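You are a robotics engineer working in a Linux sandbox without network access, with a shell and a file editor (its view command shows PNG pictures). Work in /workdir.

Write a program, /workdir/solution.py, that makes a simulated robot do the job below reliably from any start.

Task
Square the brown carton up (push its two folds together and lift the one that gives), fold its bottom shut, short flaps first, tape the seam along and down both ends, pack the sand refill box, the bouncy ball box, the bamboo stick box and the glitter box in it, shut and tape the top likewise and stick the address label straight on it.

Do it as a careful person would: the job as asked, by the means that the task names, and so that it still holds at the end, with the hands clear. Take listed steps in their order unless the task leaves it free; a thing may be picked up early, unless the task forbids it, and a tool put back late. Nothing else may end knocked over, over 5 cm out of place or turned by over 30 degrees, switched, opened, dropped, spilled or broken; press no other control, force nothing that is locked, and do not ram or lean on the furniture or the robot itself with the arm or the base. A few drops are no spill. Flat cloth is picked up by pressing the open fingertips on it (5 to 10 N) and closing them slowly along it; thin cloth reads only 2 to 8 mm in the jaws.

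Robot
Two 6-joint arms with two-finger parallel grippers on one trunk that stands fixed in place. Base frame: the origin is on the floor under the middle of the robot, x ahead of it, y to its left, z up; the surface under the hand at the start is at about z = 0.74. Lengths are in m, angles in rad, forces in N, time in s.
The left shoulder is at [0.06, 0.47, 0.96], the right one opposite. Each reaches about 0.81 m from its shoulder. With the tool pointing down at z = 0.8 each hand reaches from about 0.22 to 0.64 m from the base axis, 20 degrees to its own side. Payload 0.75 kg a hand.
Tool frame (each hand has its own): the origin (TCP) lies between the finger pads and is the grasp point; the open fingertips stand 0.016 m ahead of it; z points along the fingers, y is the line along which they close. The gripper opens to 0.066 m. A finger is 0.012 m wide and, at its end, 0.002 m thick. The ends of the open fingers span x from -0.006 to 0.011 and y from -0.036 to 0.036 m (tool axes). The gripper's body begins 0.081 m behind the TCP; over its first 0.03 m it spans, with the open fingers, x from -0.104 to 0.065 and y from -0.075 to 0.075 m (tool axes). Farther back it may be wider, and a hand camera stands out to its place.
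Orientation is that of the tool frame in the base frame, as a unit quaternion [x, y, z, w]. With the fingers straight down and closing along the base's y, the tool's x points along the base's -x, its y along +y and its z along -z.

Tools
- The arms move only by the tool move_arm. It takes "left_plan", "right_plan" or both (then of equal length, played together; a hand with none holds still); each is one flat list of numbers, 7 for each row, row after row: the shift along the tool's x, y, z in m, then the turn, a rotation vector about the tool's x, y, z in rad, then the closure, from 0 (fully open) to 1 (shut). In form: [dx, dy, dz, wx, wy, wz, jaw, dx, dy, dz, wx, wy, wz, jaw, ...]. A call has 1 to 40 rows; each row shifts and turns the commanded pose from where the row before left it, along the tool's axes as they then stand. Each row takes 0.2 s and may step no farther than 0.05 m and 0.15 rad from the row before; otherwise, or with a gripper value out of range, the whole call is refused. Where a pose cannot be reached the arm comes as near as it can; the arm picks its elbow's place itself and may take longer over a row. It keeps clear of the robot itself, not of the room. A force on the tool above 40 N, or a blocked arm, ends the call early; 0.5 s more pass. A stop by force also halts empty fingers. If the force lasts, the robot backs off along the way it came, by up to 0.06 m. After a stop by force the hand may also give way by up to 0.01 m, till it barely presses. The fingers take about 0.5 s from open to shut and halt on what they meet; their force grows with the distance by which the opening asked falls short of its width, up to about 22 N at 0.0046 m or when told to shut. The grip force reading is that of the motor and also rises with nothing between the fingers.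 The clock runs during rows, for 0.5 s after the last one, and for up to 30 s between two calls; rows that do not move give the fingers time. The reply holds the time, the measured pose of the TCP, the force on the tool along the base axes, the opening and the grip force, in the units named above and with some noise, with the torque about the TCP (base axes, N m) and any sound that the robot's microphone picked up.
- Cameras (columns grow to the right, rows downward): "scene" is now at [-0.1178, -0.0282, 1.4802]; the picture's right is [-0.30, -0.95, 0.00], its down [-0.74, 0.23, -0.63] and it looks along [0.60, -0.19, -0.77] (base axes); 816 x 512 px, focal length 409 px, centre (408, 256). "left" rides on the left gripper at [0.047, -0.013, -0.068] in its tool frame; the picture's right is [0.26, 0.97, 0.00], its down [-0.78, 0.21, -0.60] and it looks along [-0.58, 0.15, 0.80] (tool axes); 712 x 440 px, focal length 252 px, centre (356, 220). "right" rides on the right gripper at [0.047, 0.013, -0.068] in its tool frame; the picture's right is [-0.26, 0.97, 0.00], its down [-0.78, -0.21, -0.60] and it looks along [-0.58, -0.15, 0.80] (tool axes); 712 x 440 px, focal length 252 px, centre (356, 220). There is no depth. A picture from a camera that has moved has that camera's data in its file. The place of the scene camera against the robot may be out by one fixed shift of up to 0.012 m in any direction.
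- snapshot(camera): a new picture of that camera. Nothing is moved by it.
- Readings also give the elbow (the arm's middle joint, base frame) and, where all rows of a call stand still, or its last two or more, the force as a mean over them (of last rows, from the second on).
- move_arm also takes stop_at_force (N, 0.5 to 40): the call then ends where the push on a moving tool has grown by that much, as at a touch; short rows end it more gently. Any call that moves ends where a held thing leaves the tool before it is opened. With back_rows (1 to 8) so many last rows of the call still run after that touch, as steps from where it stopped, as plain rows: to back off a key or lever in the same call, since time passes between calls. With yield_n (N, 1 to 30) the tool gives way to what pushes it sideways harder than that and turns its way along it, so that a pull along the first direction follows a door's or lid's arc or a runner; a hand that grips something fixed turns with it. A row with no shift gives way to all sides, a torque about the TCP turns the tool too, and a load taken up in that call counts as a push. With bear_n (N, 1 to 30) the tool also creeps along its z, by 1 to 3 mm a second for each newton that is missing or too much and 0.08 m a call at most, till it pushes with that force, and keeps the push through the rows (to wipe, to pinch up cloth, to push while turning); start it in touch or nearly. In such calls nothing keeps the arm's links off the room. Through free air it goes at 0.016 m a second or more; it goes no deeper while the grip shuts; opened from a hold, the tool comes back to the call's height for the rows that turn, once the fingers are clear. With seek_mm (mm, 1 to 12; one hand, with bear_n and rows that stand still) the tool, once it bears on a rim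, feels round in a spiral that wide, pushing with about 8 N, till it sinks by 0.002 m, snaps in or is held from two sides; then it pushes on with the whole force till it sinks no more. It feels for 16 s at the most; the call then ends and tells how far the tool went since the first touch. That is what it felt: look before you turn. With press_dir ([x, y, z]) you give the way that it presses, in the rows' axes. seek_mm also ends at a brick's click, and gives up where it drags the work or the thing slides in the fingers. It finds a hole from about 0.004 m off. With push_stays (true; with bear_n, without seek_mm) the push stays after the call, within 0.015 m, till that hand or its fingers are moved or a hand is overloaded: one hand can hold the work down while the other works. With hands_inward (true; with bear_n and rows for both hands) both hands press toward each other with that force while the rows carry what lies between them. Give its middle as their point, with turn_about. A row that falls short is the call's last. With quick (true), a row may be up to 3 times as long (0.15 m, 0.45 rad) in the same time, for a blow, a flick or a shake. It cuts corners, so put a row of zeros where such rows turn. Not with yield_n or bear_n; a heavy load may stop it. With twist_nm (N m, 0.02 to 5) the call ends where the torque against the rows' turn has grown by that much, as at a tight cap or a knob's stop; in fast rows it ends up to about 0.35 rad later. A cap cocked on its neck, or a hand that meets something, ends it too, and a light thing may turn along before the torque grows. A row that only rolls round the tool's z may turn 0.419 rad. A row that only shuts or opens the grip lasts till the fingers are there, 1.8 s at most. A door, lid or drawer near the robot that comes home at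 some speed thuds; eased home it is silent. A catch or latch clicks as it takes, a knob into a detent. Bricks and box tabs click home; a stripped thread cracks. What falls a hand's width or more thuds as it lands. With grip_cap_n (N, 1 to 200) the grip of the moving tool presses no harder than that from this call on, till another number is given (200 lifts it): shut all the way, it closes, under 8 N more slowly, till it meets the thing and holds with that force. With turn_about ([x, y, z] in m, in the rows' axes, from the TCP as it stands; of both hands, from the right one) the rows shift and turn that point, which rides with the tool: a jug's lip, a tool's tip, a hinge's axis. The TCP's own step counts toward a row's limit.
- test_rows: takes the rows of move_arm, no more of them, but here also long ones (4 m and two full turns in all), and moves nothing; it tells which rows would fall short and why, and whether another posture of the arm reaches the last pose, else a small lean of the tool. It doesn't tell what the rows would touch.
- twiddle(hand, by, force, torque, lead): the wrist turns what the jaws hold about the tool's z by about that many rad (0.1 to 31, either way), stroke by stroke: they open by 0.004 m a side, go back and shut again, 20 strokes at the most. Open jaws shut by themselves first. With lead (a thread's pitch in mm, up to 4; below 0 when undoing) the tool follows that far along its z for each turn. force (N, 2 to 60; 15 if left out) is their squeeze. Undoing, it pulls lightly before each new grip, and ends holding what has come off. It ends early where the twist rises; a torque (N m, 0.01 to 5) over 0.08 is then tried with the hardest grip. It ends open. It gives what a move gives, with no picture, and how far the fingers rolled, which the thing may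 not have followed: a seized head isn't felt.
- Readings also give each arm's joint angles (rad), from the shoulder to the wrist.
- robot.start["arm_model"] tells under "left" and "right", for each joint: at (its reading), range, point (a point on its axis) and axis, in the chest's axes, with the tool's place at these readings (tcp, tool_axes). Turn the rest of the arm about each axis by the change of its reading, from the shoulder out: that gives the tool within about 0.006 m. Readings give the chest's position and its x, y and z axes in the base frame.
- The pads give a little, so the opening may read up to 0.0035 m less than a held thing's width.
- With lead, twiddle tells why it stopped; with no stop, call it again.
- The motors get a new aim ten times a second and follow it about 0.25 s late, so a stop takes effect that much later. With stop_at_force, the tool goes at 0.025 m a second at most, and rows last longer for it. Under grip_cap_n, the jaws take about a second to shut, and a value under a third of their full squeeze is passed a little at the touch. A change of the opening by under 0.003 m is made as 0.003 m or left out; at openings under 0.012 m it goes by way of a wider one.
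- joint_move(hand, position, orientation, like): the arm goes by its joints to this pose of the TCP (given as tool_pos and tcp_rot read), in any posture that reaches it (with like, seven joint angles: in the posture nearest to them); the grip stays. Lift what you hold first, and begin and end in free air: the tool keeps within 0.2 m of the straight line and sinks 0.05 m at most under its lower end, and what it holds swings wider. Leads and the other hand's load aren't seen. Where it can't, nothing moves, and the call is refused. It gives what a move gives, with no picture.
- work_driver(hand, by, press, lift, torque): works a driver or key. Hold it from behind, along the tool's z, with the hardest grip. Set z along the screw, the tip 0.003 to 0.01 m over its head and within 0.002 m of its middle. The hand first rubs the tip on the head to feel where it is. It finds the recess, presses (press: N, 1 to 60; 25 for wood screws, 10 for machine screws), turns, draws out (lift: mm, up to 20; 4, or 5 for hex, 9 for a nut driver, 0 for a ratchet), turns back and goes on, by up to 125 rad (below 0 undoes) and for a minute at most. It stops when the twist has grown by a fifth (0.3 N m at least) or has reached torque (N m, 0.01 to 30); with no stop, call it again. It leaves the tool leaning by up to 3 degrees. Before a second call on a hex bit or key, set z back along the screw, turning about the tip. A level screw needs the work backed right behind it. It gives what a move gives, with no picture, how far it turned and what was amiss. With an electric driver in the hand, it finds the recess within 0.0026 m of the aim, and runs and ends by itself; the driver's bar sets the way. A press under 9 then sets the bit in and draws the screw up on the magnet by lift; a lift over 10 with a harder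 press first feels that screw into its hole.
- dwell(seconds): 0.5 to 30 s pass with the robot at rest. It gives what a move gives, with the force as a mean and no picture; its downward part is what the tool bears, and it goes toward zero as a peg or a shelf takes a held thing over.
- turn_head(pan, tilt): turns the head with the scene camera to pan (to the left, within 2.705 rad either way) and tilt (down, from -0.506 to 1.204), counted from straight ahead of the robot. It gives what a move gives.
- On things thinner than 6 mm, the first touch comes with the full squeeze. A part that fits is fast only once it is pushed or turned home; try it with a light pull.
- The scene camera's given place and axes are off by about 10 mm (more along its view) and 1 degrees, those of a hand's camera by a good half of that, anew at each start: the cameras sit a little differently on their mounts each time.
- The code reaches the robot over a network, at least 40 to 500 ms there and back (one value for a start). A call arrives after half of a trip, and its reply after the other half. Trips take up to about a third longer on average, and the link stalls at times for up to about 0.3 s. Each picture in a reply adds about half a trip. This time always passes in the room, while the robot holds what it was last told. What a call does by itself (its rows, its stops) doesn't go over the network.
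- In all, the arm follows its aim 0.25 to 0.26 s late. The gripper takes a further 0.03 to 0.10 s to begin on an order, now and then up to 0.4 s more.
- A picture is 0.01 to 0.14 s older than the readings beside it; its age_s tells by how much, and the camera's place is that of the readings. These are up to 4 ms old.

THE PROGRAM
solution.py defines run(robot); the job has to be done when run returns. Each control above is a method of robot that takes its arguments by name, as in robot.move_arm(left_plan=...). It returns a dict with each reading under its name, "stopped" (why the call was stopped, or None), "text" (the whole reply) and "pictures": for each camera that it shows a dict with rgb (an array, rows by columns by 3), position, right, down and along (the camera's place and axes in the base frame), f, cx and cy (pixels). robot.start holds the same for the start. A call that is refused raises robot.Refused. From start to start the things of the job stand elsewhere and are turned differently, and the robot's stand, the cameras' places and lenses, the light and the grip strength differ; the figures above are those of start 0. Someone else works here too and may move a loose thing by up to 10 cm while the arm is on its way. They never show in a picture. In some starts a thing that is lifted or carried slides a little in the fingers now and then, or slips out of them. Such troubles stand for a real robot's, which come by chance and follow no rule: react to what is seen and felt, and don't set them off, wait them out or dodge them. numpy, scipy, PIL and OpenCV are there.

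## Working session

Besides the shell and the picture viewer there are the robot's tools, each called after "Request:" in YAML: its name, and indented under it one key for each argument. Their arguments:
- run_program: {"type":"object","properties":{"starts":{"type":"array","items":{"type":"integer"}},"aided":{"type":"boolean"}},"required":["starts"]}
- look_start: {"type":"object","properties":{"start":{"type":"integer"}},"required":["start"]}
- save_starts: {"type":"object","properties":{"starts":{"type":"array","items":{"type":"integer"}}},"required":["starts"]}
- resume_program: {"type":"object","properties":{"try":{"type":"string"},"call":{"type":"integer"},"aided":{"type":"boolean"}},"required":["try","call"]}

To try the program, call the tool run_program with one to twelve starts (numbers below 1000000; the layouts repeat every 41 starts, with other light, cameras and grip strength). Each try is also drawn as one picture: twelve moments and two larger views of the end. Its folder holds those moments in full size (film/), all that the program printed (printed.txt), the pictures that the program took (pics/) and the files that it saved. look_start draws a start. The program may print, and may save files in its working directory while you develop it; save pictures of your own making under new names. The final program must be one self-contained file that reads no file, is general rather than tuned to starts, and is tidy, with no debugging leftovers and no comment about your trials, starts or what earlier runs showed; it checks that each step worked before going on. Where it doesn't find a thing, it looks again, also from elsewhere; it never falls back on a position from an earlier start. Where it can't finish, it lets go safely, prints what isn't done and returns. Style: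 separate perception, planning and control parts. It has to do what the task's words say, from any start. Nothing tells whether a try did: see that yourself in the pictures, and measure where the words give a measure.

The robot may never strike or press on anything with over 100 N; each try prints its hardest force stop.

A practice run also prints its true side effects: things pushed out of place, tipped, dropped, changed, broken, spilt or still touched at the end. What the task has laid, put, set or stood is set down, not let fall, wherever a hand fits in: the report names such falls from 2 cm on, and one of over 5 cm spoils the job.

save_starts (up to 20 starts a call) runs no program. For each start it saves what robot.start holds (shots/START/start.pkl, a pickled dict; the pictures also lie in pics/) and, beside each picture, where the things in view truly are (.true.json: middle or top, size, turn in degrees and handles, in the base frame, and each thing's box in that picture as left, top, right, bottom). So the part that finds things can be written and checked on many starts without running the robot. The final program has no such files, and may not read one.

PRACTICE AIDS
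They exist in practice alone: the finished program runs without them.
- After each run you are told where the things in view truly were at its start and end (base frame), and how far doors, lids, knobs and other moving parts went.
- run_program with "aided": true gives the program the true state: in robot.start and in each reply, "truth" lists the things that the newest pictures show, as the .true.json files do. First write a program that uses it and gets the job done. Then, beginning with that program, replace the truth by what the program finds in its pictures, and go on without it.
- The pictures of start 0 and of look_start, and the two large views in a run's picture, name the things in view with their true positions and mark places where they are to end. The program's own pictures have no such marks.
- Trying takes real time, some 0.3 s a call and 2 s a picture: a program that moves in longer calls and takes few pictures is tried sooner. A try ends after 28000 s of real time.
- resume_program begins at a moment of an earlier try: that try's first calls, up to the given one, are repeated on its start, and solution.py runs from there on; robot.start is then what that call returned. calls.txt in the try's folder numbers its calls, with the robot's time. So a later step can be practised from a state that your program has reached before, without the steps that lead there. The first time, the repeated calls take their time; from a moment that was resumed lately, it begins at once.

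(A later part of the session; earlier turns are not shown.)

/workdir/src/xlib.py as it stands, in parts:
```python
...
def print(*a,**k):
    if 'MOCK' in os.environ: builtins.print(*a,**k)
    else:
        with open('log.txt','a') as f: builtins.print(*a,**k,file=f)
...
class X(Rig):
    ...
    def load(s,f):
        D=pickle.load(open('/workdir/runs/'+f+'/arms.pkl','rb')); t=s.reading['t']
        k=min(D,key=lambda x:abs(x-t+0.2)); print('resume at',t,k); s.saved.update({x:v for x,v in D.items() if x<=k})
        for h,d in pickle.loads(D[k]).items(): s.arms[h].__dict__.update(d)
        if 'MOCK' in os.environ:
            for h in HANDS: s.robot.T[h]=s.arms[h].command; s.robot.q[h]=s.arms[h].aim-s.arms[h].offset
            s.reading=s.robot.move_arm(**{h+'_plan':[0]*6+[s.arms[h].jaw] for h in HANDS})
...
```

```bash
cd /workdir; for f in x21 x22 x23 x24 x25 x26; do echo "## $f"; cat old/src1/$f.py; done; cat old/mock.py; cat lg.sh bx.sh
```

```text
## x21
def run(robot):
    a=X(robot); a.load('036_start12'); a.theta=rad(90)
    B=pose([0.376,-0.074,0.861],rot_z(rad(45.8))@rot_y(np.pi/2)); S=rim(B); H=gungrasp(); tipG=apply(inv(H),ROLLER)
    def G(x,z,p): return S@gunat([x,Y[0],z],EX,p)@H
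    def L(z,x=0.06): return S@at([x,0,z],pointing(EX,66,x=EX))
    cur=[-0.14,-0.045,-12,0,0]; Y=[-0.001]
    def roll(*keys,step=0.006):
        K=[np.array(cur,float)]+[np.array(k,float) for k in keys]; cur[:]=keys[-1]
        W=[A+(Bq-A)*(i+1)/n for A,Bq in zip(K,K[1:]) for n in [max(1,int(np.ceil(max(np.abs(Bq-A)/[step,step,5,2,2]))))] for i in range(n)]
        Q=a.solve('right',[G(*w[:3]) for w in W])
        a.play(right=[pushing('right',q,tipG,S[:3,:3]@vec(w[3],0,w[4])) for q,w in zip(Q,W)]); R=show()
        if 'MOCK' not in os.environ: Y[0]=np.clip(Y[0]-0.6*R[1],-0.015,0.015)
        return R
    def show():
        a.snap(); Gn=inv(S)@a.pose('right')@inv(H); R=apply(Gn,ROLLER); c=a.thing('brown carton')
        print('t%.0f'%a.reading['t'],np.array(cur),'at',np.round(R*1000),'Y%.0f'%(Y[0]*1000),'dq',np.round((a.joints('right')-a.arms['right'].aim)*1000),*gunerr(a,H)[1:4:2],c['centre'][:2]); return R
    a.go(left=L(-0.008),shift=0.006)
    roll((-0.15,-0.03,-55,0,0),step=0.02); roll((-0.125,-0.04,-55,0,0)); R=roll((-0.116,-0.04,-55,0,0),(-0.116,-0.04,-55,5,0))
    roll((-0.116,-0.022,-55,5,0)); R=roll((-0.116,-0.002,-55,5,0)); e=R[0]+0.012 if 'MOCK' not in os.environ else -0.1
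    roll((-0.116,0.012,-52,2,0),(e-0.008,0.022,-40,0,0),(e+0.012,0.024,-5,0,0))
    roll((e+0.012,0.014,-2,0,0),(e+0.012,0.014,0,0,-6)); roll((-0.06,0.014,2,0,-6))
    a.go(left=L(0.05,0.12))
    d=unit([0.5,-1,0])
    def L2(z): return S@at([0.02,-0.054,z],pointing(d,52,x=-d))
    a.set_jaw('left',0); bl=blocks(a,B,ends=(0.052,0.1205))
    a.prepare(bl+[block(S,(-0.15,-0.035,0),(-0.03,0.035,0.3))],left=[L2(0.04),L2(0)]); a.snap('left'); a.go(left=L2(-0.011),shift=0.01)
    roll((0.02,0.014,10,0,-6),step=0.008); roll((0.095,0.014,22,0,-6),step=0.008); a.snap('left')
    roll((0.097,0.02,30,0,0),(0.112,0.022,55,0,0),(0.13,0.012,74,0,0),(0.13,-0.008,74,0,0))
    roll((0.118,-0.008,74,0,0),(0.118,-0.008,74,-5,0)); roll((0.118,-0.024,74,-5,0)); roll((0.118,-0.042,74,-5,0))
    for p in (66,58,50,42):
        roll((0.118,-0.042,p,-2,0))
        if 'snap' in a.heard: break
    roll((0.14,-0.04,50,0,0),(0.16,0.06,34,0,0),step=0.02); a.go(left=L2(0.08)); a.snap('left')
    T=pose([0.379,-0.478,0.769],rot_z(rad(5)))@H
    a.travel(bl,right=max(postures('right',shifted(T,[0,0,0.08]),0.0),key=lambda q:q[4])); a.go(right=shifted(T,[0,0,0.015])); a.go(right=shifted(T,[0,0,0.001]),shift=0.005)
    a.grip(right=0.05); a.go(right=T@pose([0,0,-0.07])); a.arms['right'].load=None; a.state(also=['gun'])
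    bl=blocks(a,B,ends=(0.052,0.1205)); w=unit([-1,0.6,0]); a.set_jaw('right',1); a.prepare(bl,right=[S@at([-0.13,0.03,0.04],pointing(w,25,x=w))]); a.snap('right')
    w=unit([1,-0.2,0]); a.set_jaw('left',1); a.prepare(bl,left=[S@at([0.14,0,0.03],pointing(w,35,x=w))]); a.snap('left')
## x22
def run(robot):
    a=X(robot); a.load('043_start12'); a.theta=rad(90)
    B=pose([0.372,-0.071,0.861],rot_z(rad(45.8))@rot_y(np.pi/2)); S=rim(B); H=gungrasp(); tipG=apply(inv(H),ROLLER)
    def G(x,z,p): return S@gunat([x,Y[0],z],EX,p)@H
    cur=[0.091,0.014,22,0,-6]; Y=[-0.006]; d=unit([0.5,-1,0]); qL=a.arms['left'].aim
    def L2(z): return S@at([0.016,-0.054,z],pointing(d,52,x=-d))
    def roll(*keys,step=0.006):
        K=[np.array(cur,float)]+[np.array(k,float) for k in keys]; cur[:]=keys[-1]
        W=[A+(Bq-A)*(i+1)/n for A,Bq in zip(K,K[1:]) for n in [max(1,int(np.ceil(max(np.abs(Bq-A)/[step,step,5,2,2]))))] for i in range(n)]
        Q=a.solve('right',[G(*w[:3]) for w in W])
        a.play(right=[pushing('right',q,tipG,S[:3,:3]@vec(w[3],0,w[4])) for q,w in zip(Q,W)],left=[pushing('left',qL,[0,0,TIP],S[:3,:3]@vec(-0.7*w[3],0,0)) for w in W]); R=show()
        if 'MOCK' not in os.environ: Y[0]=np.clip(Y[0]-0.6*R[1],-0.015,0.015)
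        return R
    def show():
        a.snap(); Gn=inv(S)@a.pose('right')@inv(H); R=apply(Gn,ROLLER); c=a.thing('brown carton')
        print('t%.0f'%a.reading['t'],np.array(cur),'at',np.round(R*1000),'F',np.round(a.force('right')),'dq',np.round((a.joints('right')-a.arms['right'].aim)*1000),*gunerr(a,H)[1:4:2],c['centre'][:2]); return R
    roll((0.095,0.02,30,0,0),(0.112,0.022,48,0,0),(0.128,0.012,58,0,0),(0.128,-0.008,58,0,0))
    roll((0.116,-0.008,58,0,0),(0.116,-0.008,58,-5.5,0)); roll((0.116,-0.026,58,-5.5,0)); roll((0.116,-0.045,58,-5.5,0))
    for p in (48,42,36,30,24,18):
        roll((0.116,-0.045,p,-1.5,0))
        if 'snap' in a.heard: break
    roll((0.14,-0.045,30,0,0),(0.16,0.06,30,0,0),step=0.02); a.go(left=L2(0.08)); a.snap('left')
    T=pose([0.379,-0.478,0.769],rot_z(rad(5)))@H; bl=blocks(a,B,ends=(0.052,0.1205))
    a.travel(bl,right=max(postures('right',shifted(T,[0,0,0.08]),0.0),key=lambda q:q[4])); a.go(right=shifted(T,[0,0,0.015])); a.go(right=shifted(T,[0,0,0.001]),shift=0.005)
    a.grip(right=0.05); a.go(right=T@pose([0,0,-0.07])); a.arms['right'].load=None; a.state(also=['gun'])
    bl=blocks(a,B,ends=(0.052,0.1205))
    w=unit([1,-0.2,0]); a.set_jaw('left',1); a.prepare(bl,left=[S@at([0.14,0,0.03],pointing(w,35,x=w))]); a.snap('left')
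    def lab(): a.snap(); t=a.thing('address label'); print('t%.0f'%a.reading['t'],'label',t['centre'],t['size'],t['yaw'],t['tilt'],'hand',np.round(apply(a.pose('left'),[0,0,TIP])*1000),a.opening('left'),a.force('left'),(a.thing('label feeder') or {}).get('centre')); a.snap('left')
    E=vec(0.551,0.13,0.815); z=vec(np.cos(rad(25)),0,-np.sin(rad(25))); best=[]
    for s in (1,-1):
        R=axes(z,s*EZ); P=lambda x,dz=0,R=R: tip_at(E+[x,0,dz],R); way=[P(-0.03,0.05),P(-0.02),P(0.013),P(-0.05,0.03)]
        best.append((best_start('left',way,a.arms['left'].aim)[0],s,P,way))
    print([b[:2] for b in best]); m,s,P,way=max(best,key=lambda b:b[0])
    a.set_jaw('left',0.03); a.prepare(bl,left=way); a.go(left=P(-0.015)); a.settle('left'); lab()
    a.go(left=P(0.013),shift=0.007); a.settle('left'); lab(); a.grip(left=0); lab()
    for k in ((0.0,0.003),(-0.03,0.01),(-0.06,0.03),(-0.1,0.08)): a.go(left=P(*k),shift=0.008); lab()
## x23
def run(robot):
    a=X(robot); a.load('043_start12'); a.theta=rad(90)
    B=pose([0.372,-0.071,0.861],rot_z(rad(45.8))@rot_y(np.pi/2)); S=rim(B); H=gungrasp(); tipG=apply(inv(H),ROLLER)
    def G(x,z,p): return S@gunat([x,Y[0],z],EX,p)@H
    cur=[0.091,0.014,22,0,-6]; Y=[-0.006]; d=unit([0.5,-1,0]); qL=a.arms['left'].aim
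    def L2(z): return S@at([0.016,-0.054,z],pointing(d,52,x=-d))
    def roll(*keys,step=0.006):
        K=[np.array(cur,float)]+[np.array(k,float) for k in keys]; cur[:]=keys[-1]
        W=[A+(Bq-A)*(i+1)/n for A,Bq in zip(K,K[1:]) for n in [max(1,int(np.ceil(max(np.abs(Bq-A)/[step,step,5,2,2]))))] for i in range(n)]
        Q=a.solve('right',[G(*w[:3]) for w in W])
        a.play(right=[pushing('right',q,tipG,S[:3,:3]@vec(w[3],0,w[4])) for q,w in zip(Q,W)],left=[pushing('left',qL,[0,0,TIP],S[:3,:3]@vec(-0.8*w[3],0,0)) for w in W]); R=show()
        if 'MOCK' not in os.environ: Y[0]=np.clip(Y[0]-0.6*R[1],-0.015,0.015)
        return R
    def show():
        a.snap(); Gn=inv(S)@a.pose('right')@inv(H); R=apply(Gn,ROLLER); c=a.thing('brown carton')
        print('t%.0f'%a.reading['t'],np.array(cur),'at',np.round(R*1000),'F',np.round(a.force('right')),'dq',np.round((a.joints('right')-a.arms['right'].aim)*1000),*gunerr(a,H)[1:4:2],np.round(apply(inv(S),c['centre'])*1000),a.opening('right')); return R
    roll((0.095,0.02,30,0,0),(0.112,0.022,48,0,0),(0.128,0.012,62,0,0),(0.128,-0.008,62,0,0))
    roll((0.114,-0.008,62,0,0)); roll((0.114,-0.008,62,-4,0)); roll((0.114,-0.008,62,-9,0)); a.snap('left'); a.snap('right')
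    roll((0.114,-0.026,62,-9,0)); roll((0.114,-0.045,62,-9,0)); a.snap('left'); a.snap('right')
    for p in (52,44,36,28,20):
        roll((0.114,-0.045,p,-4,0))
        if 'snap' in a.heard: break
    a.snap('right')
    roll((0.14,-0.045,30,0,0),(0.16,0.0,30,0,0),step=0.01); a.snap('right'); roll((0.16,0.06,30,0,0),step=0.02); a.go(left=L2(0.08)); a.snap('left')
## x24
def run(robot):
    a=X(robot); a.load('045_start12'); a.theta=rad(90)
    B=pose([0.372,-0.071,0.861],rot_z(rad(45.8))@rot_y(np.pi/2)); S=rim(B); H=gungrasp(); tipG=apply(inv(H),ROLLER)
    def G(x,z,p): return S@gunat([x,Y[0],z],EX,p)@H
    cur=[0.16,0.06,30,0,0]; Y=[0.0]; d=unit([0.5,-1,0])
    def L2(z): return S@at([0.016,-0.054,z],pointing(d,52,x=-d))
    def roll(*keys,step=0.006,**kw):
        K=[np.array(cur,float)]+[np.array(k,float) for k in keys]; cur[:]=keys[-1]
        W=[A+(Bq-A)*(i+1)/n for A,Bq in zip(K,K[1:]) for n in [max(1,int(np.ceil(max(np.abs(Bq-A)/[step,step,5,2,2]))))] for i in range(n)]
        Q=a.solve('right',[G(*w[:3]) for w in W])
        a.play(right=[pushing('right',q,tipG,S[:3,:3]@vec(w[3],0,w[4])) for q,w in zip(Q,W)],**kw)
        R=apply(inv(S)@a.pose('right')@inv(H),ROLLER); print('t%.0f'%a.reading['t'],np.array(cur),'at',np.round(R*1000))
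    roll((0.0,0.07,10,0,0),(-0.1,0.07,0,0,0),step=0.02)
    w=unit([1,-0.2,0]); a.set_jaw('left',1); a.prepare(blocks(a,B,ends=(0.052,0.1205)),left=[S@at([0.16,0,0.02],pointing(w,40,x=w))]); a.snap('left'); a.snap()
    a.set_jaw('left',0); a.prepare(blocks(a,B,ends=(0.052,0.1205)),left=[L2(0.04),L2(0)]); a.go(left=L2(-0.011),shift=0.01)
    def stick(y):
        Y[0]=y; a.heard=''; print('-- stick'); roll((-0.08,0.05,8,0,0),step=0.02); roll((-0.08,0.014,8,0,0),(-0.08,0.014,8,0,-8),(-0.06,0.014,8,0,-8),(-0.06,0.018,8,0,0))
    stick(0.03)
    for k in ((-0.02,0.02,8),(-0.01,0.02,-15),(0.0,0.022,-30),(0.01,0.025,-40),(0.02,0.03,-48),(0.03,0.04,-55),(0.04,0.05,-55),(0.06,0.05,-40),(0.08,0.05,-20)):
        roll((*k,0,0),step=0.01)
        if 'snap' in a.heard: break
    a.snap('left'); a.snap(); roll((0,0.06,0,0,0),step=0.02)
    stick(0.015)
    for z in np.arange(0.03,0.18,0.012):
        roll((-0.06,z,8,0,0),step=0.012)
        if z>0.085 and z<0.095: a.snap('left')
        if 'snap' in a.heard: break
    a.snap('left'); a.snap()
## x25
def run(robot):
    a=X(robot); a.load('045_start12'); a.theta=rad(90); mock='MOCK' in os.environ
    if mock: a.seen['glitter box']['centre']=[0.528,0.179,0.756]
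    B=pose([0.372,-0.071,0.861],rot_z(rad(45.8))@rot_y(np.pi/2)); bl=blocks(a,B,ends=(0.052,0.1205))
    gunback(a,bl); a.state(also=['box','gun'])
    for name,to in (('bamboo stick box',(0.125,0.05)),('sand refill box',(0.125,0.15))):
        t=a.thing(name); c=np.array(t['centre']); top=c[2]+t['size'][2]/2; yaw=wrap(rad(t['yaw']+90),np.pi); bl=blocks(a,B,ends=(0.052,0.1205))
        R=down(yaw); P=tip_at([c[0],c[1],top-0.016],R); a.set_jaw('left',1)
        a.prepare(bl,left=[shifted(P,0.06*EZ),P]); a.go(left=shifted(P,0.025*EZ)); a.settle('left'); a.go(left=P); a.grip(left=0); print(a.opening('left'))
        Q=tip_at([*to,top-0.016+0.093],down(0))
        a.play(left=a.line('left',shifted(P,0.13*EZ),shifted(Q,0.035*EZ))); a.settle('left'); hands(a); a.state(also=[name])
        for dz in (0.02,0.01,0.004,0): a.go(left=shifted(Q,dz*EZ),shift=0.006); hands(a); a.state(also=[name]); print(a.reading.get('stopped'))
        a.grip(left=0.066); a.go(left=shifted(Q,0.08*EZ)); a.state(also=[name]); a.snap('left')
    bl=blocks(a,B,ends=(0.052,0.1205))
    flip(a,B,(0.40,-0.10),125,bl)
    B2,th=carton(a)
    if mock: B2=pose([0.4,-0.1,0.7975],rot_z(rad(35))@rot_y(-np.pi/2))
    splay(a,rim(B2),blocks(a,B2,ends=(0.052,0.1205)))
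## x26
def run(robot):
    a=X(robot); rng=np.random.default_rng(0); out=[]
    def test(h,T):
        A=a.arms[h].command; via=pose([T[0,3],T[1,3],T[2,3]+0.15],T[:3,:3]); plan=[]
        for P in [via]+[blend(via,T,s) for s in np.linspace(0,1,31)[1:]]:
            st=inv(A)@P; plan+=[*st[:3,3],*turn_of(st[:3,:3]),0]; A=P
        return robot.test_rows(**{h+'_plan':[float(v) for v in plan]})
    for h,p,R in [('left',(0.1,0.1,0.81),down(0)),('left',(0.0,0.0,0.81),down(0)),('left',(-0.03,0.1,0.81),down(0)),('right',(0.03,0,0.81),down(np.pi/2)),('right',(0.03,0,0.81),down(-np.pi/2)),('right',(0.1,-0.25,0.81),down(0)),
        ('left',(0.2,0.1,0.75),down(0)),('left',(0.23,0.1,0.75),down(0)),
        ('left',(0.3,0.0,0.76),pointing(unit([-0.7,0.7,0]),68,x=EZ)),('left',(0.3,0.0,0.76),pointing(unit([-0.7,0.7,0]),68,x=-EZ)),('left',(0.2,0.0,0.76),pointing(unit([-0.2,1,0]),80,x=EZ)),('left',(0.2,0.0,0.76),pointing(unit([-0.2,1,0]),80,x=-EZ)),
        ('left',(0.15,0.0,0.76),pointing(unit([-0.2,1,0]),80,y=EZ))]:
        T=pose(p,R); o=test(h,T); print(h,p,{k:v for k,v in o.items() if k not in('pictures','truth') and not k.startswith(('left','right','chest','head'))})
    robot.turn_head(pan=0,tilt=1.2); a.snap()
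    a.swing(right=pose([0.25,-0.1,1.0],axes([-1,0.3,-0.1],[0.3,1,0]))) if 0 else None
"""kinematic dry run: python3 mock.py START"""
import os,sys,pickle,json,numpy as np,importlib
from scipy.spatial.transform import Rotation
os.environ['MOCK']='1'
import solution as S
class Mock:
    class Refused(Exception): pass
    def __init__(s,n):
        s.start=pickle.load(open(f'shots/{n}/start.pkl','rb'))
        D={}
        for c in('scene','left','right'):
            for t in json.load(open(f'shots/{n}/pics/000_{c}.true.json'))['things']: D[t['name']]=t
        s.start['truth']=list(D.values()); s.t=float(os.environ.get('T0',0)); s.start['t']=s.t; s.o=dict(s.start); s.n=0
        s.T={h:S.pose(s.o[h+'_tool_pos'],Rotation.from_quat(s.o[h+'_tcp_rot']).as_matrix()) for h in('left','right')}
        s.q={h:S.joints_of(s.o,h) for h in s.T}
    def move_arm(s,**kw):
        s.n+=1
        for h in s.T:
            if h+'_plan' not in kw: continue
            rows=np.array(kw[h+'_plan']).reshape(-1,7); assert 1<=len(rows)<=40
            for i,r in enumerate(rows):
                assert np.linalg.norm(r[:3])<=0.05 and np.linalg.norm(r[3:6])<=0.15,r
                s.T[h]=s.T[h]@S.pose(r[:3],S.turn(r[3:6]))
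                q=S.inverse(h,s.T[h],s.q[h],0.0)
                if q is None: print('!! UNREACHABLE',h,'call',s.n,'row',i,s.T[h][:3,3].round(3),s.T[h][:3,2].round(2))
                else:
                    if np.abs(q-s.q[h]).max()>0.6: print('!! JUMP',h,'call',s.n,'row',i,s.q[h].round(2),q.round(2))
                    s.q[h]=q
            s.o[h+'_tool_pos']=list(s.T[h][:3,3]); s.o[h+'_tcp_rot']=list(Rotation.from_matrix(s.T[h][:3,:3]).as_quat())
            s.o[h+'_joint angles']=list(np.insert(s.q[h]*S.JOINT_SIGN[h],2,0)); s.o[h+'_opening']=round(0.066*(1-rows[-1,6]),3)
        s.t+=0.6+0.2*len(rows); s.o['t']=s.t
        return dict(s.o)
    def joint_move(s,hand,position,orientation,like):
        s.T[hand]=S.pose(position,Rotation.from_quat(orientation).as_matrix()); s.q[hand]=np.delete(like,2)*S.JOINT_SIGN[hand]; s.t+=2
        return s.move_arm(**{hand+'_plan':[0]*6+[1-s.o[hand+'_opening']/0.066]})
    def snapshot(s,camera): return dict(s.o,truth=s.start['truth'])
    def __getattr__(s,k): return lambda **kw: dict(s.o)
if __name__=='__main__':
    import io,contextlib
    m=Mock(int(sys.argv[1])); b=io.StringIO()
    try:
        with contextlib.redirect_stdout(b): S.run(m)
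    finally:
        L=b.getvalue().splitlines()
        print('\n'.join(L if len(sys.argv)>2 else [l for l in L if l.startswith('!!') or l.startswith('#')][:20])); print('mock t',round(m.t),'calls',m.n)
#!/bin/bash
cat runs/$1*/log.txt | sed 's/[BFLR][bt]-\?[01] //g; s/  */ /g' | cut -c1-${2:-200}
#!/bin/bash
cat src/kin.py src/ctl.py src/plan.py src/xlib.py "$@" > solution.py && python3 -c "import solution"
```

View /workdir/start0/pics/000_scene.png

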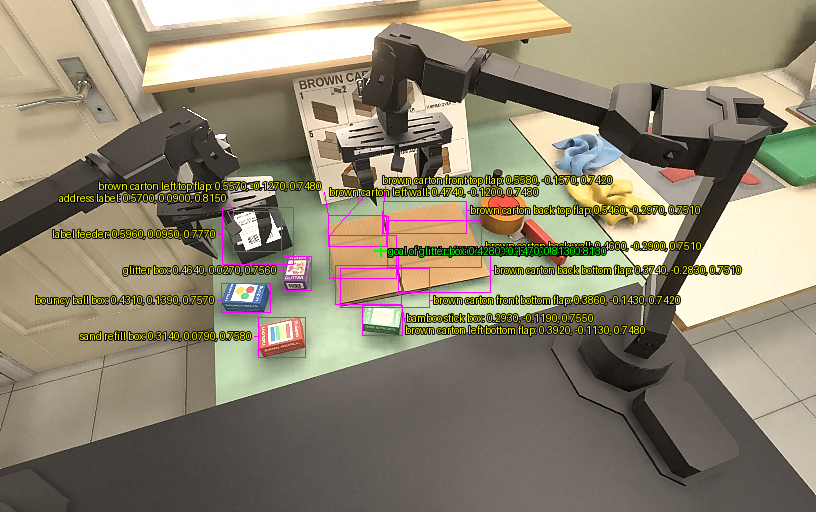

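```bash
cd /workdir; cat an7.py; python3 - <<'E'
import json
for t in json.load(open('shots/12/pics/000_scene.true.json'))['things']: print(t)
E
cat old/src1/x10.py; cat old/src1/x19.py old/src1/x20.py; ls runs | tail -5; ls runs/047_start12
```

```text
import json
for f in ('kin','ctl','plan'): exec(open(f'src/{f}.py').read())
np.set_printoptions(precision=2,suppress=True,linewidth=200)
def things(n): return {t['name']:t for c in('scene','left','right') for t in json.load(open(f'shots/{n}/pics/000_{c}.true.json'))['things']}
if __name__=='__main__':
  print(JOINT_LOW,JOINT_HIGH)
  for n in range(0,31):
    g=things(n).get('red tape gun')
    if not g: print(n,'no gun'); continue
    G=pose(g['handles'][0],rot_z(rad(g['yaw']))); out=''
    for t in (40,44):
        T=G@pose([0.05,0,0.003],axes([np.sin(rad(t)),0,-np.cos(rad(t))],[0,-1,0]))
        for q in postures('right',T):
            if q[4]<0:
                w=follow('right',[T,shifted(T,[0,0,0.08])],q); out+=' %s %s'%(q[3:],None if w is None else w[-1][3:])
    print(n,np.array(g['handles'][0][:2]),g['yaw'],out)
{'name': 'brown carton', 'centre': [0.448, -0.09, 0.742], 'size': [0.2, 0.101, 0.004], 'yaw': -90.0, 'tilt': 0, 'foot_top_z': [0.74, 0.743]}
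{'name': 'sand refill box', 'centre': [0.334, 0.169, 0.758], 'size': [0.05, 0.08, 0.036], 'yaw': -137.0, 'tilt': 0, 'foot_top_z': [0.74, 0.776], 'box': [288, 309, 335, 355]}
{'name': 'brown carton inside', 'top': [0.403, -0.09, 0.813], 'size': [0.188, 0.128], 'yaw': -90.0}
{'name': 'bouncy ball box', 'centre': [0.451, 0.213, 0.757], 'size': [0.05, 0.08, 0.034], 'yaw': 78.0, 'tilt': 0, 'foot_top_z': [0.74, 0.774], 'box': [279, 271, 313, 309]}
{'name': 'bamboo stick box', 'centre': [0.372, 0.082, 0.755], 'size': [0.044, 0.074, 0.03], 'yaw': -92.0, 'tilt': 0, 'foot_top_z': [0.74, 0.77], 'box': [341, 296, 364, 333]}
{'name': 'glitter box', 'centre': [0.512, 0.047, 0.756], 'size': [0.046, 0.07, 0.032], 'yaw': 73.0, 'tilt': 0, 'foot_top_z': [0.74, 0.772], 'box': [354, 249, 380, 281]}
{'name': 'address label', 'centre': [0.608, 0.13, 0.815], 'size': [0.076, 0.114, 0.0], 'yaw': -90.0, 'tilt': 0, 'foot_top_z': [0.814, 0.816], 'box': [315, 220, 347, 240]}
{'name': 'brown carton back wall', 'centre': [0.448, -0.23, 0.751], 'moves': 'turns', 'axis': [-1.0, 0.0, 0.0], 'pivot': [0.448, -0.33, 0.749], 'now': 178.0, 'shut_open': [90.0, 0.0], 'box': [439, 260, 532, 300]}
{'name': 'brown carton back bottom flap', 'centre': [0.362, -0.23, 0.751], 'handles': [[0.334, -0.262, 0.751]], 'moves': 'turns', 'axis': [0.0, -1.0, 0.0], 'pivot': [0.397, -0.23, 0.751], 'now': 0.0, 'shut_open': [90.0, 0.0], 'box': [448, 293, 540, 326]}
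{'name': 'brown carton back top flap', 'centre': [0.534, -0.23, 0.751], 'handles': [[0.562, -0.23, 0.751]], 'moves': 'turns', 'axis': [0.0, 1.0, 0.0], 'pivot': [0.499, -0.23, 0.751], 'now': 0.0, 'shut_open': [90.0, 0.0], 'box': [437, 240, 518, 265]}
{'name': 'brown carton front bottom flap', 'centre': [0.362, -0.09, 0.742], 'handles': [[0.334, -0.058, 0.742]], 'moves': 'turns', 'axis': [0.0, 1.0, 0.0], 'pivot': [0.397, -0.09, 0.742], 'now': 0.0, 'shut_open': [90.0, 0.0], 'box': [388, 301, 477, 333]}
{'name': 'brown carton left wall', 'centre': [0.448, -0.06, 0.748], 'moves': 'turns', 'axis': [-1.0, 0.0, 0.0], 'pivot': [0.448, -0.13, 0.749], 'now': 2.0, 'shut_open': [90.0, 0.0], 'box': [383, 266, 446, 304]}
{'name': 'brown carton left bottom flap', 'centre': [0.366, -0.06, 0.748], 'handles': [[0.338, -0.082, 0.749]], 'moves': 'turns', 'axis': [0.0, -1.0, 0.03], 'pivot': [0.401, -0.06, 0.748], 'now': 0.0, 'shut_open': [90.0, 0.0], 'box': [386, 297, 450, 330]}
{'name': 'brown carton front top flap', 'centre': [0.534, -0.09, 0.742], 'handles': [[0.562, -0.09, 0.742]], 'moves': 'turns', 'axis': [0.0, -1.0, 0.0], 'pivot': [0.499, -0.09, 0.742], 'now': 0.0, 'shut_open': [90.0, 0.0], 'box': [435, 247, 441, 265]}
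{'name': 'brown carton left top flap', 'centre': [0.53, -0.06, 0.748], 'handles': [[0.558, -0.06, 0.748]], 'moves': 'turns', 'axis': [0.0, 1.0, -0.03], 'pivot': [0.495, -0.06, 0.748], 'now': 0.0, 'shut_open': [90.0, 0.0], 'box': [383, 246, 439, 272]}
{'name': 'red tape gun', 'centre': [0.472, -0.453, 0.769], 'size': [0.307, 0.125, 0.058], 'yaw': 5.0, 'tilt': 0, 'foot_top_z': [0.74, 0.798], 'handles': [[0.38, -0.478, 0.769]], 'box': [538, 209, 618, 314]}
def run(robot):
    n=which(robot); a=X(robot,OFFS[n]); a.theta=rad(2)
    a.state(); movebox(a,'glitter box',{12:(0.53,0.18),21:(0.42,0.19),24:(0.54,0.19)}[n],rad(0 if n==12 else 90))
    for dz in (0,0.002,-0.002):
        if squeeze(a,ground(*carton(a)),dz): break
    else: return
    B,th=carton(a)
    if 'MOCK' in os.environ: th=rad(50); B=pose([0.448,-0.135,0.797])
    if th<rad(30): return
    B,th=overbend(a,ground(B,th),th)
    if 'MOCK' in os.environ: B=pose([0.448,-0.09,0.8135])
    elif abs(deg(th)-90)>8: return
    up=shifted(B,[0,0,0.078]); c=vec(0.41,-0.12,0); R=rot_z(rad(40))@rot_y(np.pi/2)
    carry(a,B,[up,pose(c+EZ*0.892,R),pose(c+EZ*0.862,R)],EZ,{'left':(35,35),'right':(35,-25)}); carton(a)
def run(robot):
    a=X(robot); a.set_jaw('right',0); log=[]
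    def rec(tag): r=robot.dwell(seconds=0.5); log.append((tag,a.arms['right'].command.copy(),{k:v for k,v in r.items() if k!='pictures'})); pickle.dump(log,open('stiff.pkl','wb'))
    for i,(p,d,t,x) in enumerate((((0.31,-0.385),EY,20,EX),((0.60,-0.35),-EX,35,-EY),((0.58,-0.35),-EY,35,EX))):
        R=pointing(d,t,x=x); P=lambda v: tip_at(vec(*p,0.74)+v,R)
        a.prepare(blocks(a),right=[P([0,0,0.06]),P([0,0,0])]); a.go(right=P([0,0,0.01])); a.go(right=P([0,0,-0.003]),shift=0.004)
        for z in (-0.006,-0.01,-0.014,-0.018): a.go(right=P([0,0,z])); rec((i,'z',z))
        for ax in (EX,EY):
            for s in (0.004,0.008,0.012,0.004,-0.004,-0.008,-0.012,0): a.go(right=P(s*ax+[0,0,-0.018])); rec((i,tuple(ax),s))
        a.go(right=P([0,0,0.08]))
def run(robot):
    a=X(robot); a.load('036_start12'); a.theta=rad(90)
    B=pose([0.376,-0.074,0.861],rot_z(rad(45.8))@rot_y(np.pi/2)); S=rim(B); H=gungrasp()
    def G(x,z,p,y=-0.003): return S@gunat([x,y,z],EX,p)@H
    def L(z,x=0.06): return S@at([x,0,z],pointing(EX,66,x=EX))
    def show():
        a.snap(); Gn=inv(S)@a.pose('right')@inv(H); R=apply(Gn,ROLLER); c=a.thing('brown carton'); q=joints_of(a.reading,'right'); qc=inverse('right',a.arms['right'].command,q,0)
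        T,el,wr,ax=chain('right',q); p=apply(S,R); J=np.array([np.cross(x,p-o) for x,o in zip(ax,[SHOULDER['right']]*2+[el,wr,wr,wr])])@S[:3,:3]
        print('t%.0f'%a.reading['t'],'cmd',np.round(apply(inv(S)@a.aim('right')@inv(H),ROLLER)*1000),'at',np.round(R*1000),'F',np.round(S[:3,:3].T@a.force('right')),'dq',np.round((a.joints('right')-a.arms['right'].aim)*1000),'Jx',np.round(J[:,0]*100),'Jz',np.round(J[:,2]*100),*gunerr(a,H)[1:4:2],c['centre'][:2])
    a.go(left=L(-0.008),shift=0.006); a.go(right=G(-0.12,-0.05,-12)); show(); x=-0.11
    for k in range(7):
        a.go(right=G(x,-0.05,-12),shift=0.005); show()
        if 'rip' in a.heard: break
        x+=0.005
    x+=0.003
    for z in (-0.035,-0.02,-0.005): a.go(right=G(x,z,-12),shift=0.005); show()
    a.play(right=a.line('right',G(x-0.003,0.004,-12),G(-0.097,0.008,-10),shift=0.004)); show()
    a.play(right=a.line('right',G(-0.096,0.002,-8),G(-0.09,0.0,-6),G(-0.07,0.0,-2),shift=0.004)); show()
    a.go(left=L(0.05,0.12))
    d=unit([0.6,-1,0])
    def L2(z): return S@at([0.0,-0.056,z],pointing(d,48,x=-d))
    a.set_jaw('left',0); bl=blocks(a,B,ends=(0.052,0.1205))+[block(S,(-0.15,-0.035,0),(-0.04,0.035,0.3))]
    a.prepare(bl,left=[L2(0.04),L2(0)]); a.snap('left'); a.go(left=L2(-0.01),shift=0.01)
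    for k in ((0.0,0.0,14),(0.05,0.0,35),(0.09,0.0,52),(0.10,0.0,62)): a.go(right=G(*k),shift=0.008,angle=0.06); show()
    a.snap('left')
    for k in ((0.108,-0.001,65),(0.112,-0.006,65),(0.108,-0.014,65),(0.102,-0.02,65),(0.097,-0.03,65),(0.092,-0.04,65),(0.092,-0.05,65)): a.go(right=G(*k),shift=0.004); show()
    for p in (58,52,46,40):
        a.go(right=G(0.1,-0.05,p),shift=0.005); show()
        if 'snap' in a.heard: break
    a.go(right=G(0.14,-0.045,50),shift=0.005); a.go(right=G(0.17,0.06,34)); show(); a.go(left=L2(0.08)); a.snap('left')
    for x,d in ((0.1,unit([1,-0.5,0])),(-0.1,unit([-0.7,-1,0]))):
        try: a.prepare(bl,left=[S@at([x+0.06*d[0],0.06*d[1],0.03],pointing(d,30,x=d))]); a.snap('left')
        except Trouble as e: print(e)
044_start12
045_start12
046_start12
047_start12
048_start12
arms.pkl
calls.txt
film
film.png
log.txt
pics
printed.txt
solution.py
```

```bash
cd /workdir; for r in 030 036; do echo "## $r"; sed -n '/^def run/,$p' runs/${r}_start12/solution.py; done; ./lg.sh 030 160 | tail -12; echo; ./lg.sh 043 170 | head -30; echo; ./lg.sh 023 150 | tail -32
```

```text
## 030
def run(robot):
    a=X(robot); a.load('029_start12'); a.theta=rad(90)
    B,th=carton(a); M=pose([0.381,-0.076,0.861],rot_z(rad(43))@rot_y(np.pi/2))
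    if 'MOCK' in os.environ: th=rad(90); B=M; a.seen['glitter box']['centre']=[0.528,0.179,0.756]
    S=rim(B); a.set_jaw('left',1); a.set_jaw('right',1); sd={'left':1,'right':-1}
    def P(h,f,r,off=0.007): o=sd[h]*EX; return S@at(arc(o,0.1,0.0035,f,r,off),pointing(o,35,x=-o))
    def both(*F,**k): a.play(**{h:a.line(h,*[P(h,*f) for f in F],**k) for h in sd})
    for n,t in ((4,0),(1,1),(1,2),(1,4)):
        for k in range(n):
            both((50,0.04),(90,0.034),(110,0.03),(145,0.031),shift=0.012)
            for i in range(t): robot.dwell(seconds=30)
            if k==n-1: carton(a)
            both((120,0.03),(90,0.032),(60,0.035),(40,0.04),shift=0.015)
        carton(a)
    robot.dwell(seconds=30); carton(a)
## 036
def run(robot):
    a=X(robot); a.load('032_start12'); a.theta=rad(90)
    B,th=carton(a); M=pose([0.378,-0.073,0.861],rot_z(rad(45))@rot_y(np.pi/2))
    if 'MOCK' in os.environ: th=rad(90); B=M; a.seen['glitter box']['centre']=[0.528,0.179,0.756]
    S=rim(B); H=gungrasp(); bl=blocks(a,B,th,(0.105,0.1205))
    fetch(a,H,bl); bl=blocks(a,B,th,(0.105,0.1205))
    def L(z,x=0.06): return S@at([x,0,z],pointing(EX,66,x=EX))
    def G(x,z,p): return S@gunat([x,0,z],EX,p)@H
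    a.set_jaw('left',1)
    way=[G(-0.14,-0.045,-12),G(-0.1155,-0.045,-12),G(-0.11,0.008,-5),G(-0.05,0.012,5),G(0.03,0.012,25),G(0.11,0.008,50),G(0.1155,-0.045,58),G(0.1155,-0.045,35)]
    a.prepare(bl,left=[L(0.08),L(0)],right=way); a.settle(*HANDS); a.snap(); print(*gunerr(a,H))
    a.go(left=L(0.03),shift=0.01); a.set_jaw('left',0.05); a.go(left=L(-0.004),shift=0.006); carton(a); hands(a)
    def show(): extra(a); R=apply(inv(S)@a.pose('right')@inv(H),ROLLER); print('   roller',np.round(R*1000),'F',np.round(S[:3,:3].T@a.force('right')),'Fl',np.round(S[:3,:3].T@a.force('left')),*gunerr(a,H)[1:4:2])
    for k in ((-0.12,-0.045,-12),(-0.11,-0.045,-12),(-0.11,-0.02,-12),(-0.11,0.0,-10)): a.go(right=G(*k),shift=0.005); show()
    a.play(right=a.line('right',G(-0.108,0.006,-8),G(-0.10,0.008,-5),G(-0.08,0.008,0),shift=0.005)); show(); a.snap('left')
    for k in ((-0.05,0.008,5),(-0.01,0.008,10)): a.go(right=G(*k),shift=0.006); show()
    a.snap('left'); a.go(left=L(0.05,0.12)); show(); a.snap('left')
resume at 206.6 206.3
t207 carton [380 -76 861] x [ 0. 0. -1.] y [-0.68 0.73 0. ] th 90 Lb70 Lt4 Rb68 n 10 err 1
t220 carton [381 -77 861] x [ 0. -0. -1.] y [-0.69 0.72 -0. ] th 89 Lb125 Lt4 Rb125 n 10 err 1
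t222 carton [380 -76 861] x [ 0. -0. -1.] y [-0.69 0.72 -0. ] th 89 Lb74 Lt4 Rb73 n 10 err 1
t225 carton [381 -77 861] x [ 0. 0. -1.] y [-0.69 0.72 -0. ] th 89 Lb125 Lt4 Rb125 n 10 err 1
t257 carton [380 -76 861] x [ 0. -0. -1.] y [-0.69 0.72 -0. ] th 89 Lb75 Lt4 Rb75 n 10 err 1
t259 carton [380 -77 861] x [ 0. -0. -1.] y [-0.69 0.72 -0. ] th 89 Lb125 Lt4 Rb125 n 10 err 1
t323 carton [379 -76 861] x [-0. -0. -1.] y [-0.69 0.72 -0. ] th 89 Lb75 Lt4 Rb75 n 10 err 1
t325 carton [380 -77 861] x [-0. 0. -1.] y [-0.69 0.72 0. ] th 88 Lb125 Lt4 Rb125 n 10 err 1
t449 carton [380 -77 861] x [ 0. -0. -1.] y [-0.69 0.72 -0. ] th 89 Lb75 Lt4 Rb75 n 10 err 1
t449 carton [380 -77 861] x [ 0. -0. -1.] y [-0.69 0.72 -0. ] th 89 Lb75 Lt4 Rb75 n 10 err 1

resume at 340.1 340.0
t343 [ -0.15 -0.03 -55. 0. 0. ] at [-148. 5. -31.] Y-1 dq [ -1. -14. 20. -12. 1. -8.] [-1. 2. -2.] [-1. 2. 3.] [0.326, -0.126]
t345 [ -0.125 -0.04 -55. 0. 0. ] at [-124. 0. -41.] Y-4 dq [-1. -9. 16. -6. -0. -7.] [-1. 2. -1.] [-0. 3. 4.] [0.326, -0.126]
 t346.8 heard: rip
t347 [ -0.116 -0.04 -55. 5. 0. ] at [-112. 4. -40.] Y-4 dq [-18. -8. 15. -7. -2. -24.] [-1. 2. -1.] [-1. 2. 3.] [0.323, -0.125]
t348 [ -0.116 -0.022 -55. 5. 0. ] at [-112. 2. -25.] Y-7 dq [-15. -9. 18. -11. -6. -29.] [-1. 2. -1.] [-1. 2. 4.] [0.323, -0.125]
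 t349.9 heard: rip
t350 [ -0.116 -0.002 -55. 5. 0. ] at [-112. 1. -5.] Y-8 dq [-16. -5. 14. -12. 1. -25.] [-1. 3. -1.] [-0. 2. 4.] [0.323, -0.125]
t353 [-0.088 0.024 -5. 0. 0. ] at [-87. -3. 22.] Y-9 dq [ -1. -6. 4. -14. 13. 22.] [-1. 2. -1.] [-1. 2. 5.] [0.323, -0.125]
 t355.1 heard: rip
t355 [-0.088 0.014 0. 0. -6. ] at [-89. -3. 13.] Y-7 dq [ -7. -19. -5. 7. -5. 18.] [-1. 1. -1.] [0. 3. 4.] [0.323, -0.125]
 t356.9 heard: rip
t357 [-0.06 0.014 2. 0. -6. ] at [-62. 4. 13.] Y-5 dq [ -1. -27. -2. -13. 8. 24.] [-0. 1. 0.] [-0. 2. 4.] [0.323, -0.125]
 t371.2 heard: rip, rip
t371 [ 0.02 0.014 10. 0. -6. ] at [17. 1. 13.] Y-7 dq [ 4. -25. -3. -21. 17. 23.] [-0. 1. 1.] [-0. 2. 5.] [0.321, -0.123]
 t373.9 heard: rip, rip
t374 [ 0.095 0.014 22. 0. -6. ] at [93. -2. 14.] Y-8 dq [ 9. -17. -3. -31. 22. 12.] [-1. 1. 1.] [-1. 3. 5.] [0.321, -0.123]
t378 [ 0.13 -0.008 74. 0. 0. ] at [133. -5. -14.] Y-6 dq [ 5. 30. -40. -3. 14. 0.] [1. 0. 1.] [1. 3. 6.] [0.321, -0.123]
t379.4 r [163 131 960] e[0 0 0] F[ 5 -21 -4] op22 stopped in row 3 (right hand): the force on the tool passed its limit at 40 N (the readings are from after the stops so 
t379 [ 0.118 -0.008 74. -5. 0. ] at [126. 1. -33.] Y-3 dq [0. 0. 0. 0. 0. 0.] [-0. 1. 1.] [-0. 4. 5.] [0.321, -0.123]
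t381 [ 0.118 -0.024 74. -5. 0. ] at [113. -1. -18.] Y-4 dq [ 6. 2. -24. -0. 9. 6.] [0. 1. 1.] [1. 2. 5.] [0.326, -0.129]
t382 [ 0.118 -0.042 74. -5. 0. ] at [113. -2. -31.] Y-3 dq [ 4. -14. -19. -1. 7. 8.] [0. 1. 0.] [0. 3. 5.] [0.326, -0.129]
t383.7 r [177 117 943] e[-1 0 1] F[ 4 -19 -3] op22 stopped in row 2 (right hand): the force on the tool passed its limit at 40 N (the readings are from after the stops so
t384 [ 0.118 -0.042 66. -2. 0. ] at [113. 4. -64.] Y-2 dq [0. 0. 0. 0. 0. 0.] [-0. 2. 0.] [-0. 3. 6.] [0.326, -0.129]
t385.1 r [185 113 954] e[0 0 0] F[ 4 -21 -2] op22 stopped in row 3 (right hand): the force on the tool passed its limit at 40 N (the readings are from after the stops so 
t385 [ 0.118 -0.042 58. -2. 0. ] at [114. 1. -66.] Y-5 dq [0. 0. 0. 0. 0. 0.] [-1. 2. 1.] [-1. 3. 6.] [0.327, -0.13]
t386.4 r [192 104 948] e[0 0 1] F[ 3 -16 -3] op22 stopped in row 3 (right hand): the force on the tool passed its limit at 40 N (the readings are from after the stops so 
t386 [ 0.118 -0.042 50. -2. 0. ] at [112. 6. -84.] Y-5 dq [0. 0. 0. 0. 0. 0.] [-0. 1. 1.] [-1. 3. 5.] [0.329, -0.132]
t388 [ 0.118 -0.042 42. -2. 0. ] at [117. -11. -33.] Y-9 dq [ 8. 2. -26. -3. 11. 1.] [0. 1. 1.] [0. 3. 4.] [0.329, -0.132]
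 t390.3 heard: snap

t27 carton [ 453 -146 747] x [ 1. -0.01 0. ] y [ 0.01 1. -0. ] th 3 n 9 err 1
 l[456 24 745]F[-14 25 12] r[ 453 -318 751]F[ -2 -18 -7]
t29 carton [ 454 -145 752] x [ 1. -0.01 0. ] y [0.01 1. 0. ] th 7 n 9 err 1
 l[457 24 745]F[-13 24 11] r[ 454 -317 761]F[ -2 -17 -6]
t30 carton [ 454 -144 759] x [ 1. -0.01 0. ] y [0.01 1. 0. ] th 13 n 9 err 1
 l[457 24 745]F[-13 22 12] r[ 454 -314 775]F[ -3 -17 -6]
t32 carton [ 455 -141 769] x [ 1. -0. 0.] y [0. 1. 0.] th 22 n 10 err 1
 l[457 24 745]F[-11 20 13] r[ 454 -309 795]F[ -4 -16 -4]
t34 carton [ 455 -136 780] x [ 1. -0.01 0. ] y [ 0.01 1. -0. ] th 31 n 10 err 1
 l[457 24 745]F[-9 21 12] r[ 454 -299 815]F[ 1 -12 -2]
span 330.3 -> 319.0
 l[457 24 745]F[-9 21 12] r[ 454 -299 815]F[ 1 -12 -2]
t38 carton [455 -91 817] x [1. 0.01 0. ] y [-0.01 1. 0.05] th 80 n 10 err 1
t41 carton [ 453 -139 777] x [ 1. 0.02 -0. ] y [-0.02 1. 0. ] th 28 n 9 err 1
t0 > C[0.448, -0.09, 0.742] y-90.0 t0 Bw178 Lw2 l[374 174 998]F[0 1 0] r[ 335 -105 1053]F[ 0 -1 0]
t14 carton [ 448 -160 747] x [ 1. 0. -0.] y [-0. 1. -0.] th 2 n 9 err 1
over 0.0170819731869484 [0.005 0.104 0.006] [ 0.006 -0.219 0.012]
 l[454 20 744]F[-17 26 10] r[ 455 -315 751]F[-10 -18 7]
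t30 carton [ 452 -154 747] x [ 1. -0.01 0. ] y [ 0.01 1. -0. ] th 2 n 9 err 1
 l[451 15 744]F[-12 13 5] r[ 449 -298 756]F[-2 0 -7]
t32 carton [ 453 -155 747] x [ 1. -0.01 0. ] y [ 0.01 1. -0. ] th 2 n 9 err 1
 l[450 13 744]F[-13 14 6] r[ 449 -295 765]F[ 0 0 -9]
t34 carton [ 453 -155 747] x [ 1. -0.01 -0. ] y [ 0.01 1. -0. ] th 2 n 9 err 1
 l[450 12 744]F[-10 12 6] r[ 449 -294 779]F[-1 -1 -8]
t35 carton [ 453 -155 747] x [ 1. -0.02 -0. ] y [ 0.02 1. -0. ] th 2 n 9 err 1
 l[450 12 744]F[-9 11 5] r[ 449 -290 797]F[-1 -1 -8]
t37 carton [ 453 -156 747] x [ 1. -0.01 0. ] y [ 0.01 1. -0. ] th 2 n 9 err 1
 l[450 12 744]F[-8 9 5] r[ 448 -285 815]F[-1 0 -9]
span 323.6 -> 293.6
 l[450 12 744]F[-8 9 5] r[ 448 -285 815]F[-1 0 -9]
t42 carton [ 453 -160 747] x [ 1. -0.01 0. ] y [ 0.01 1. -0. ] th 2 n 9 err 1
t44 carton [ 453 -160 747] x [ 1. -0.01 0. ] y [ 0.01 1. -0. ] th 2 n 9 err 1
```

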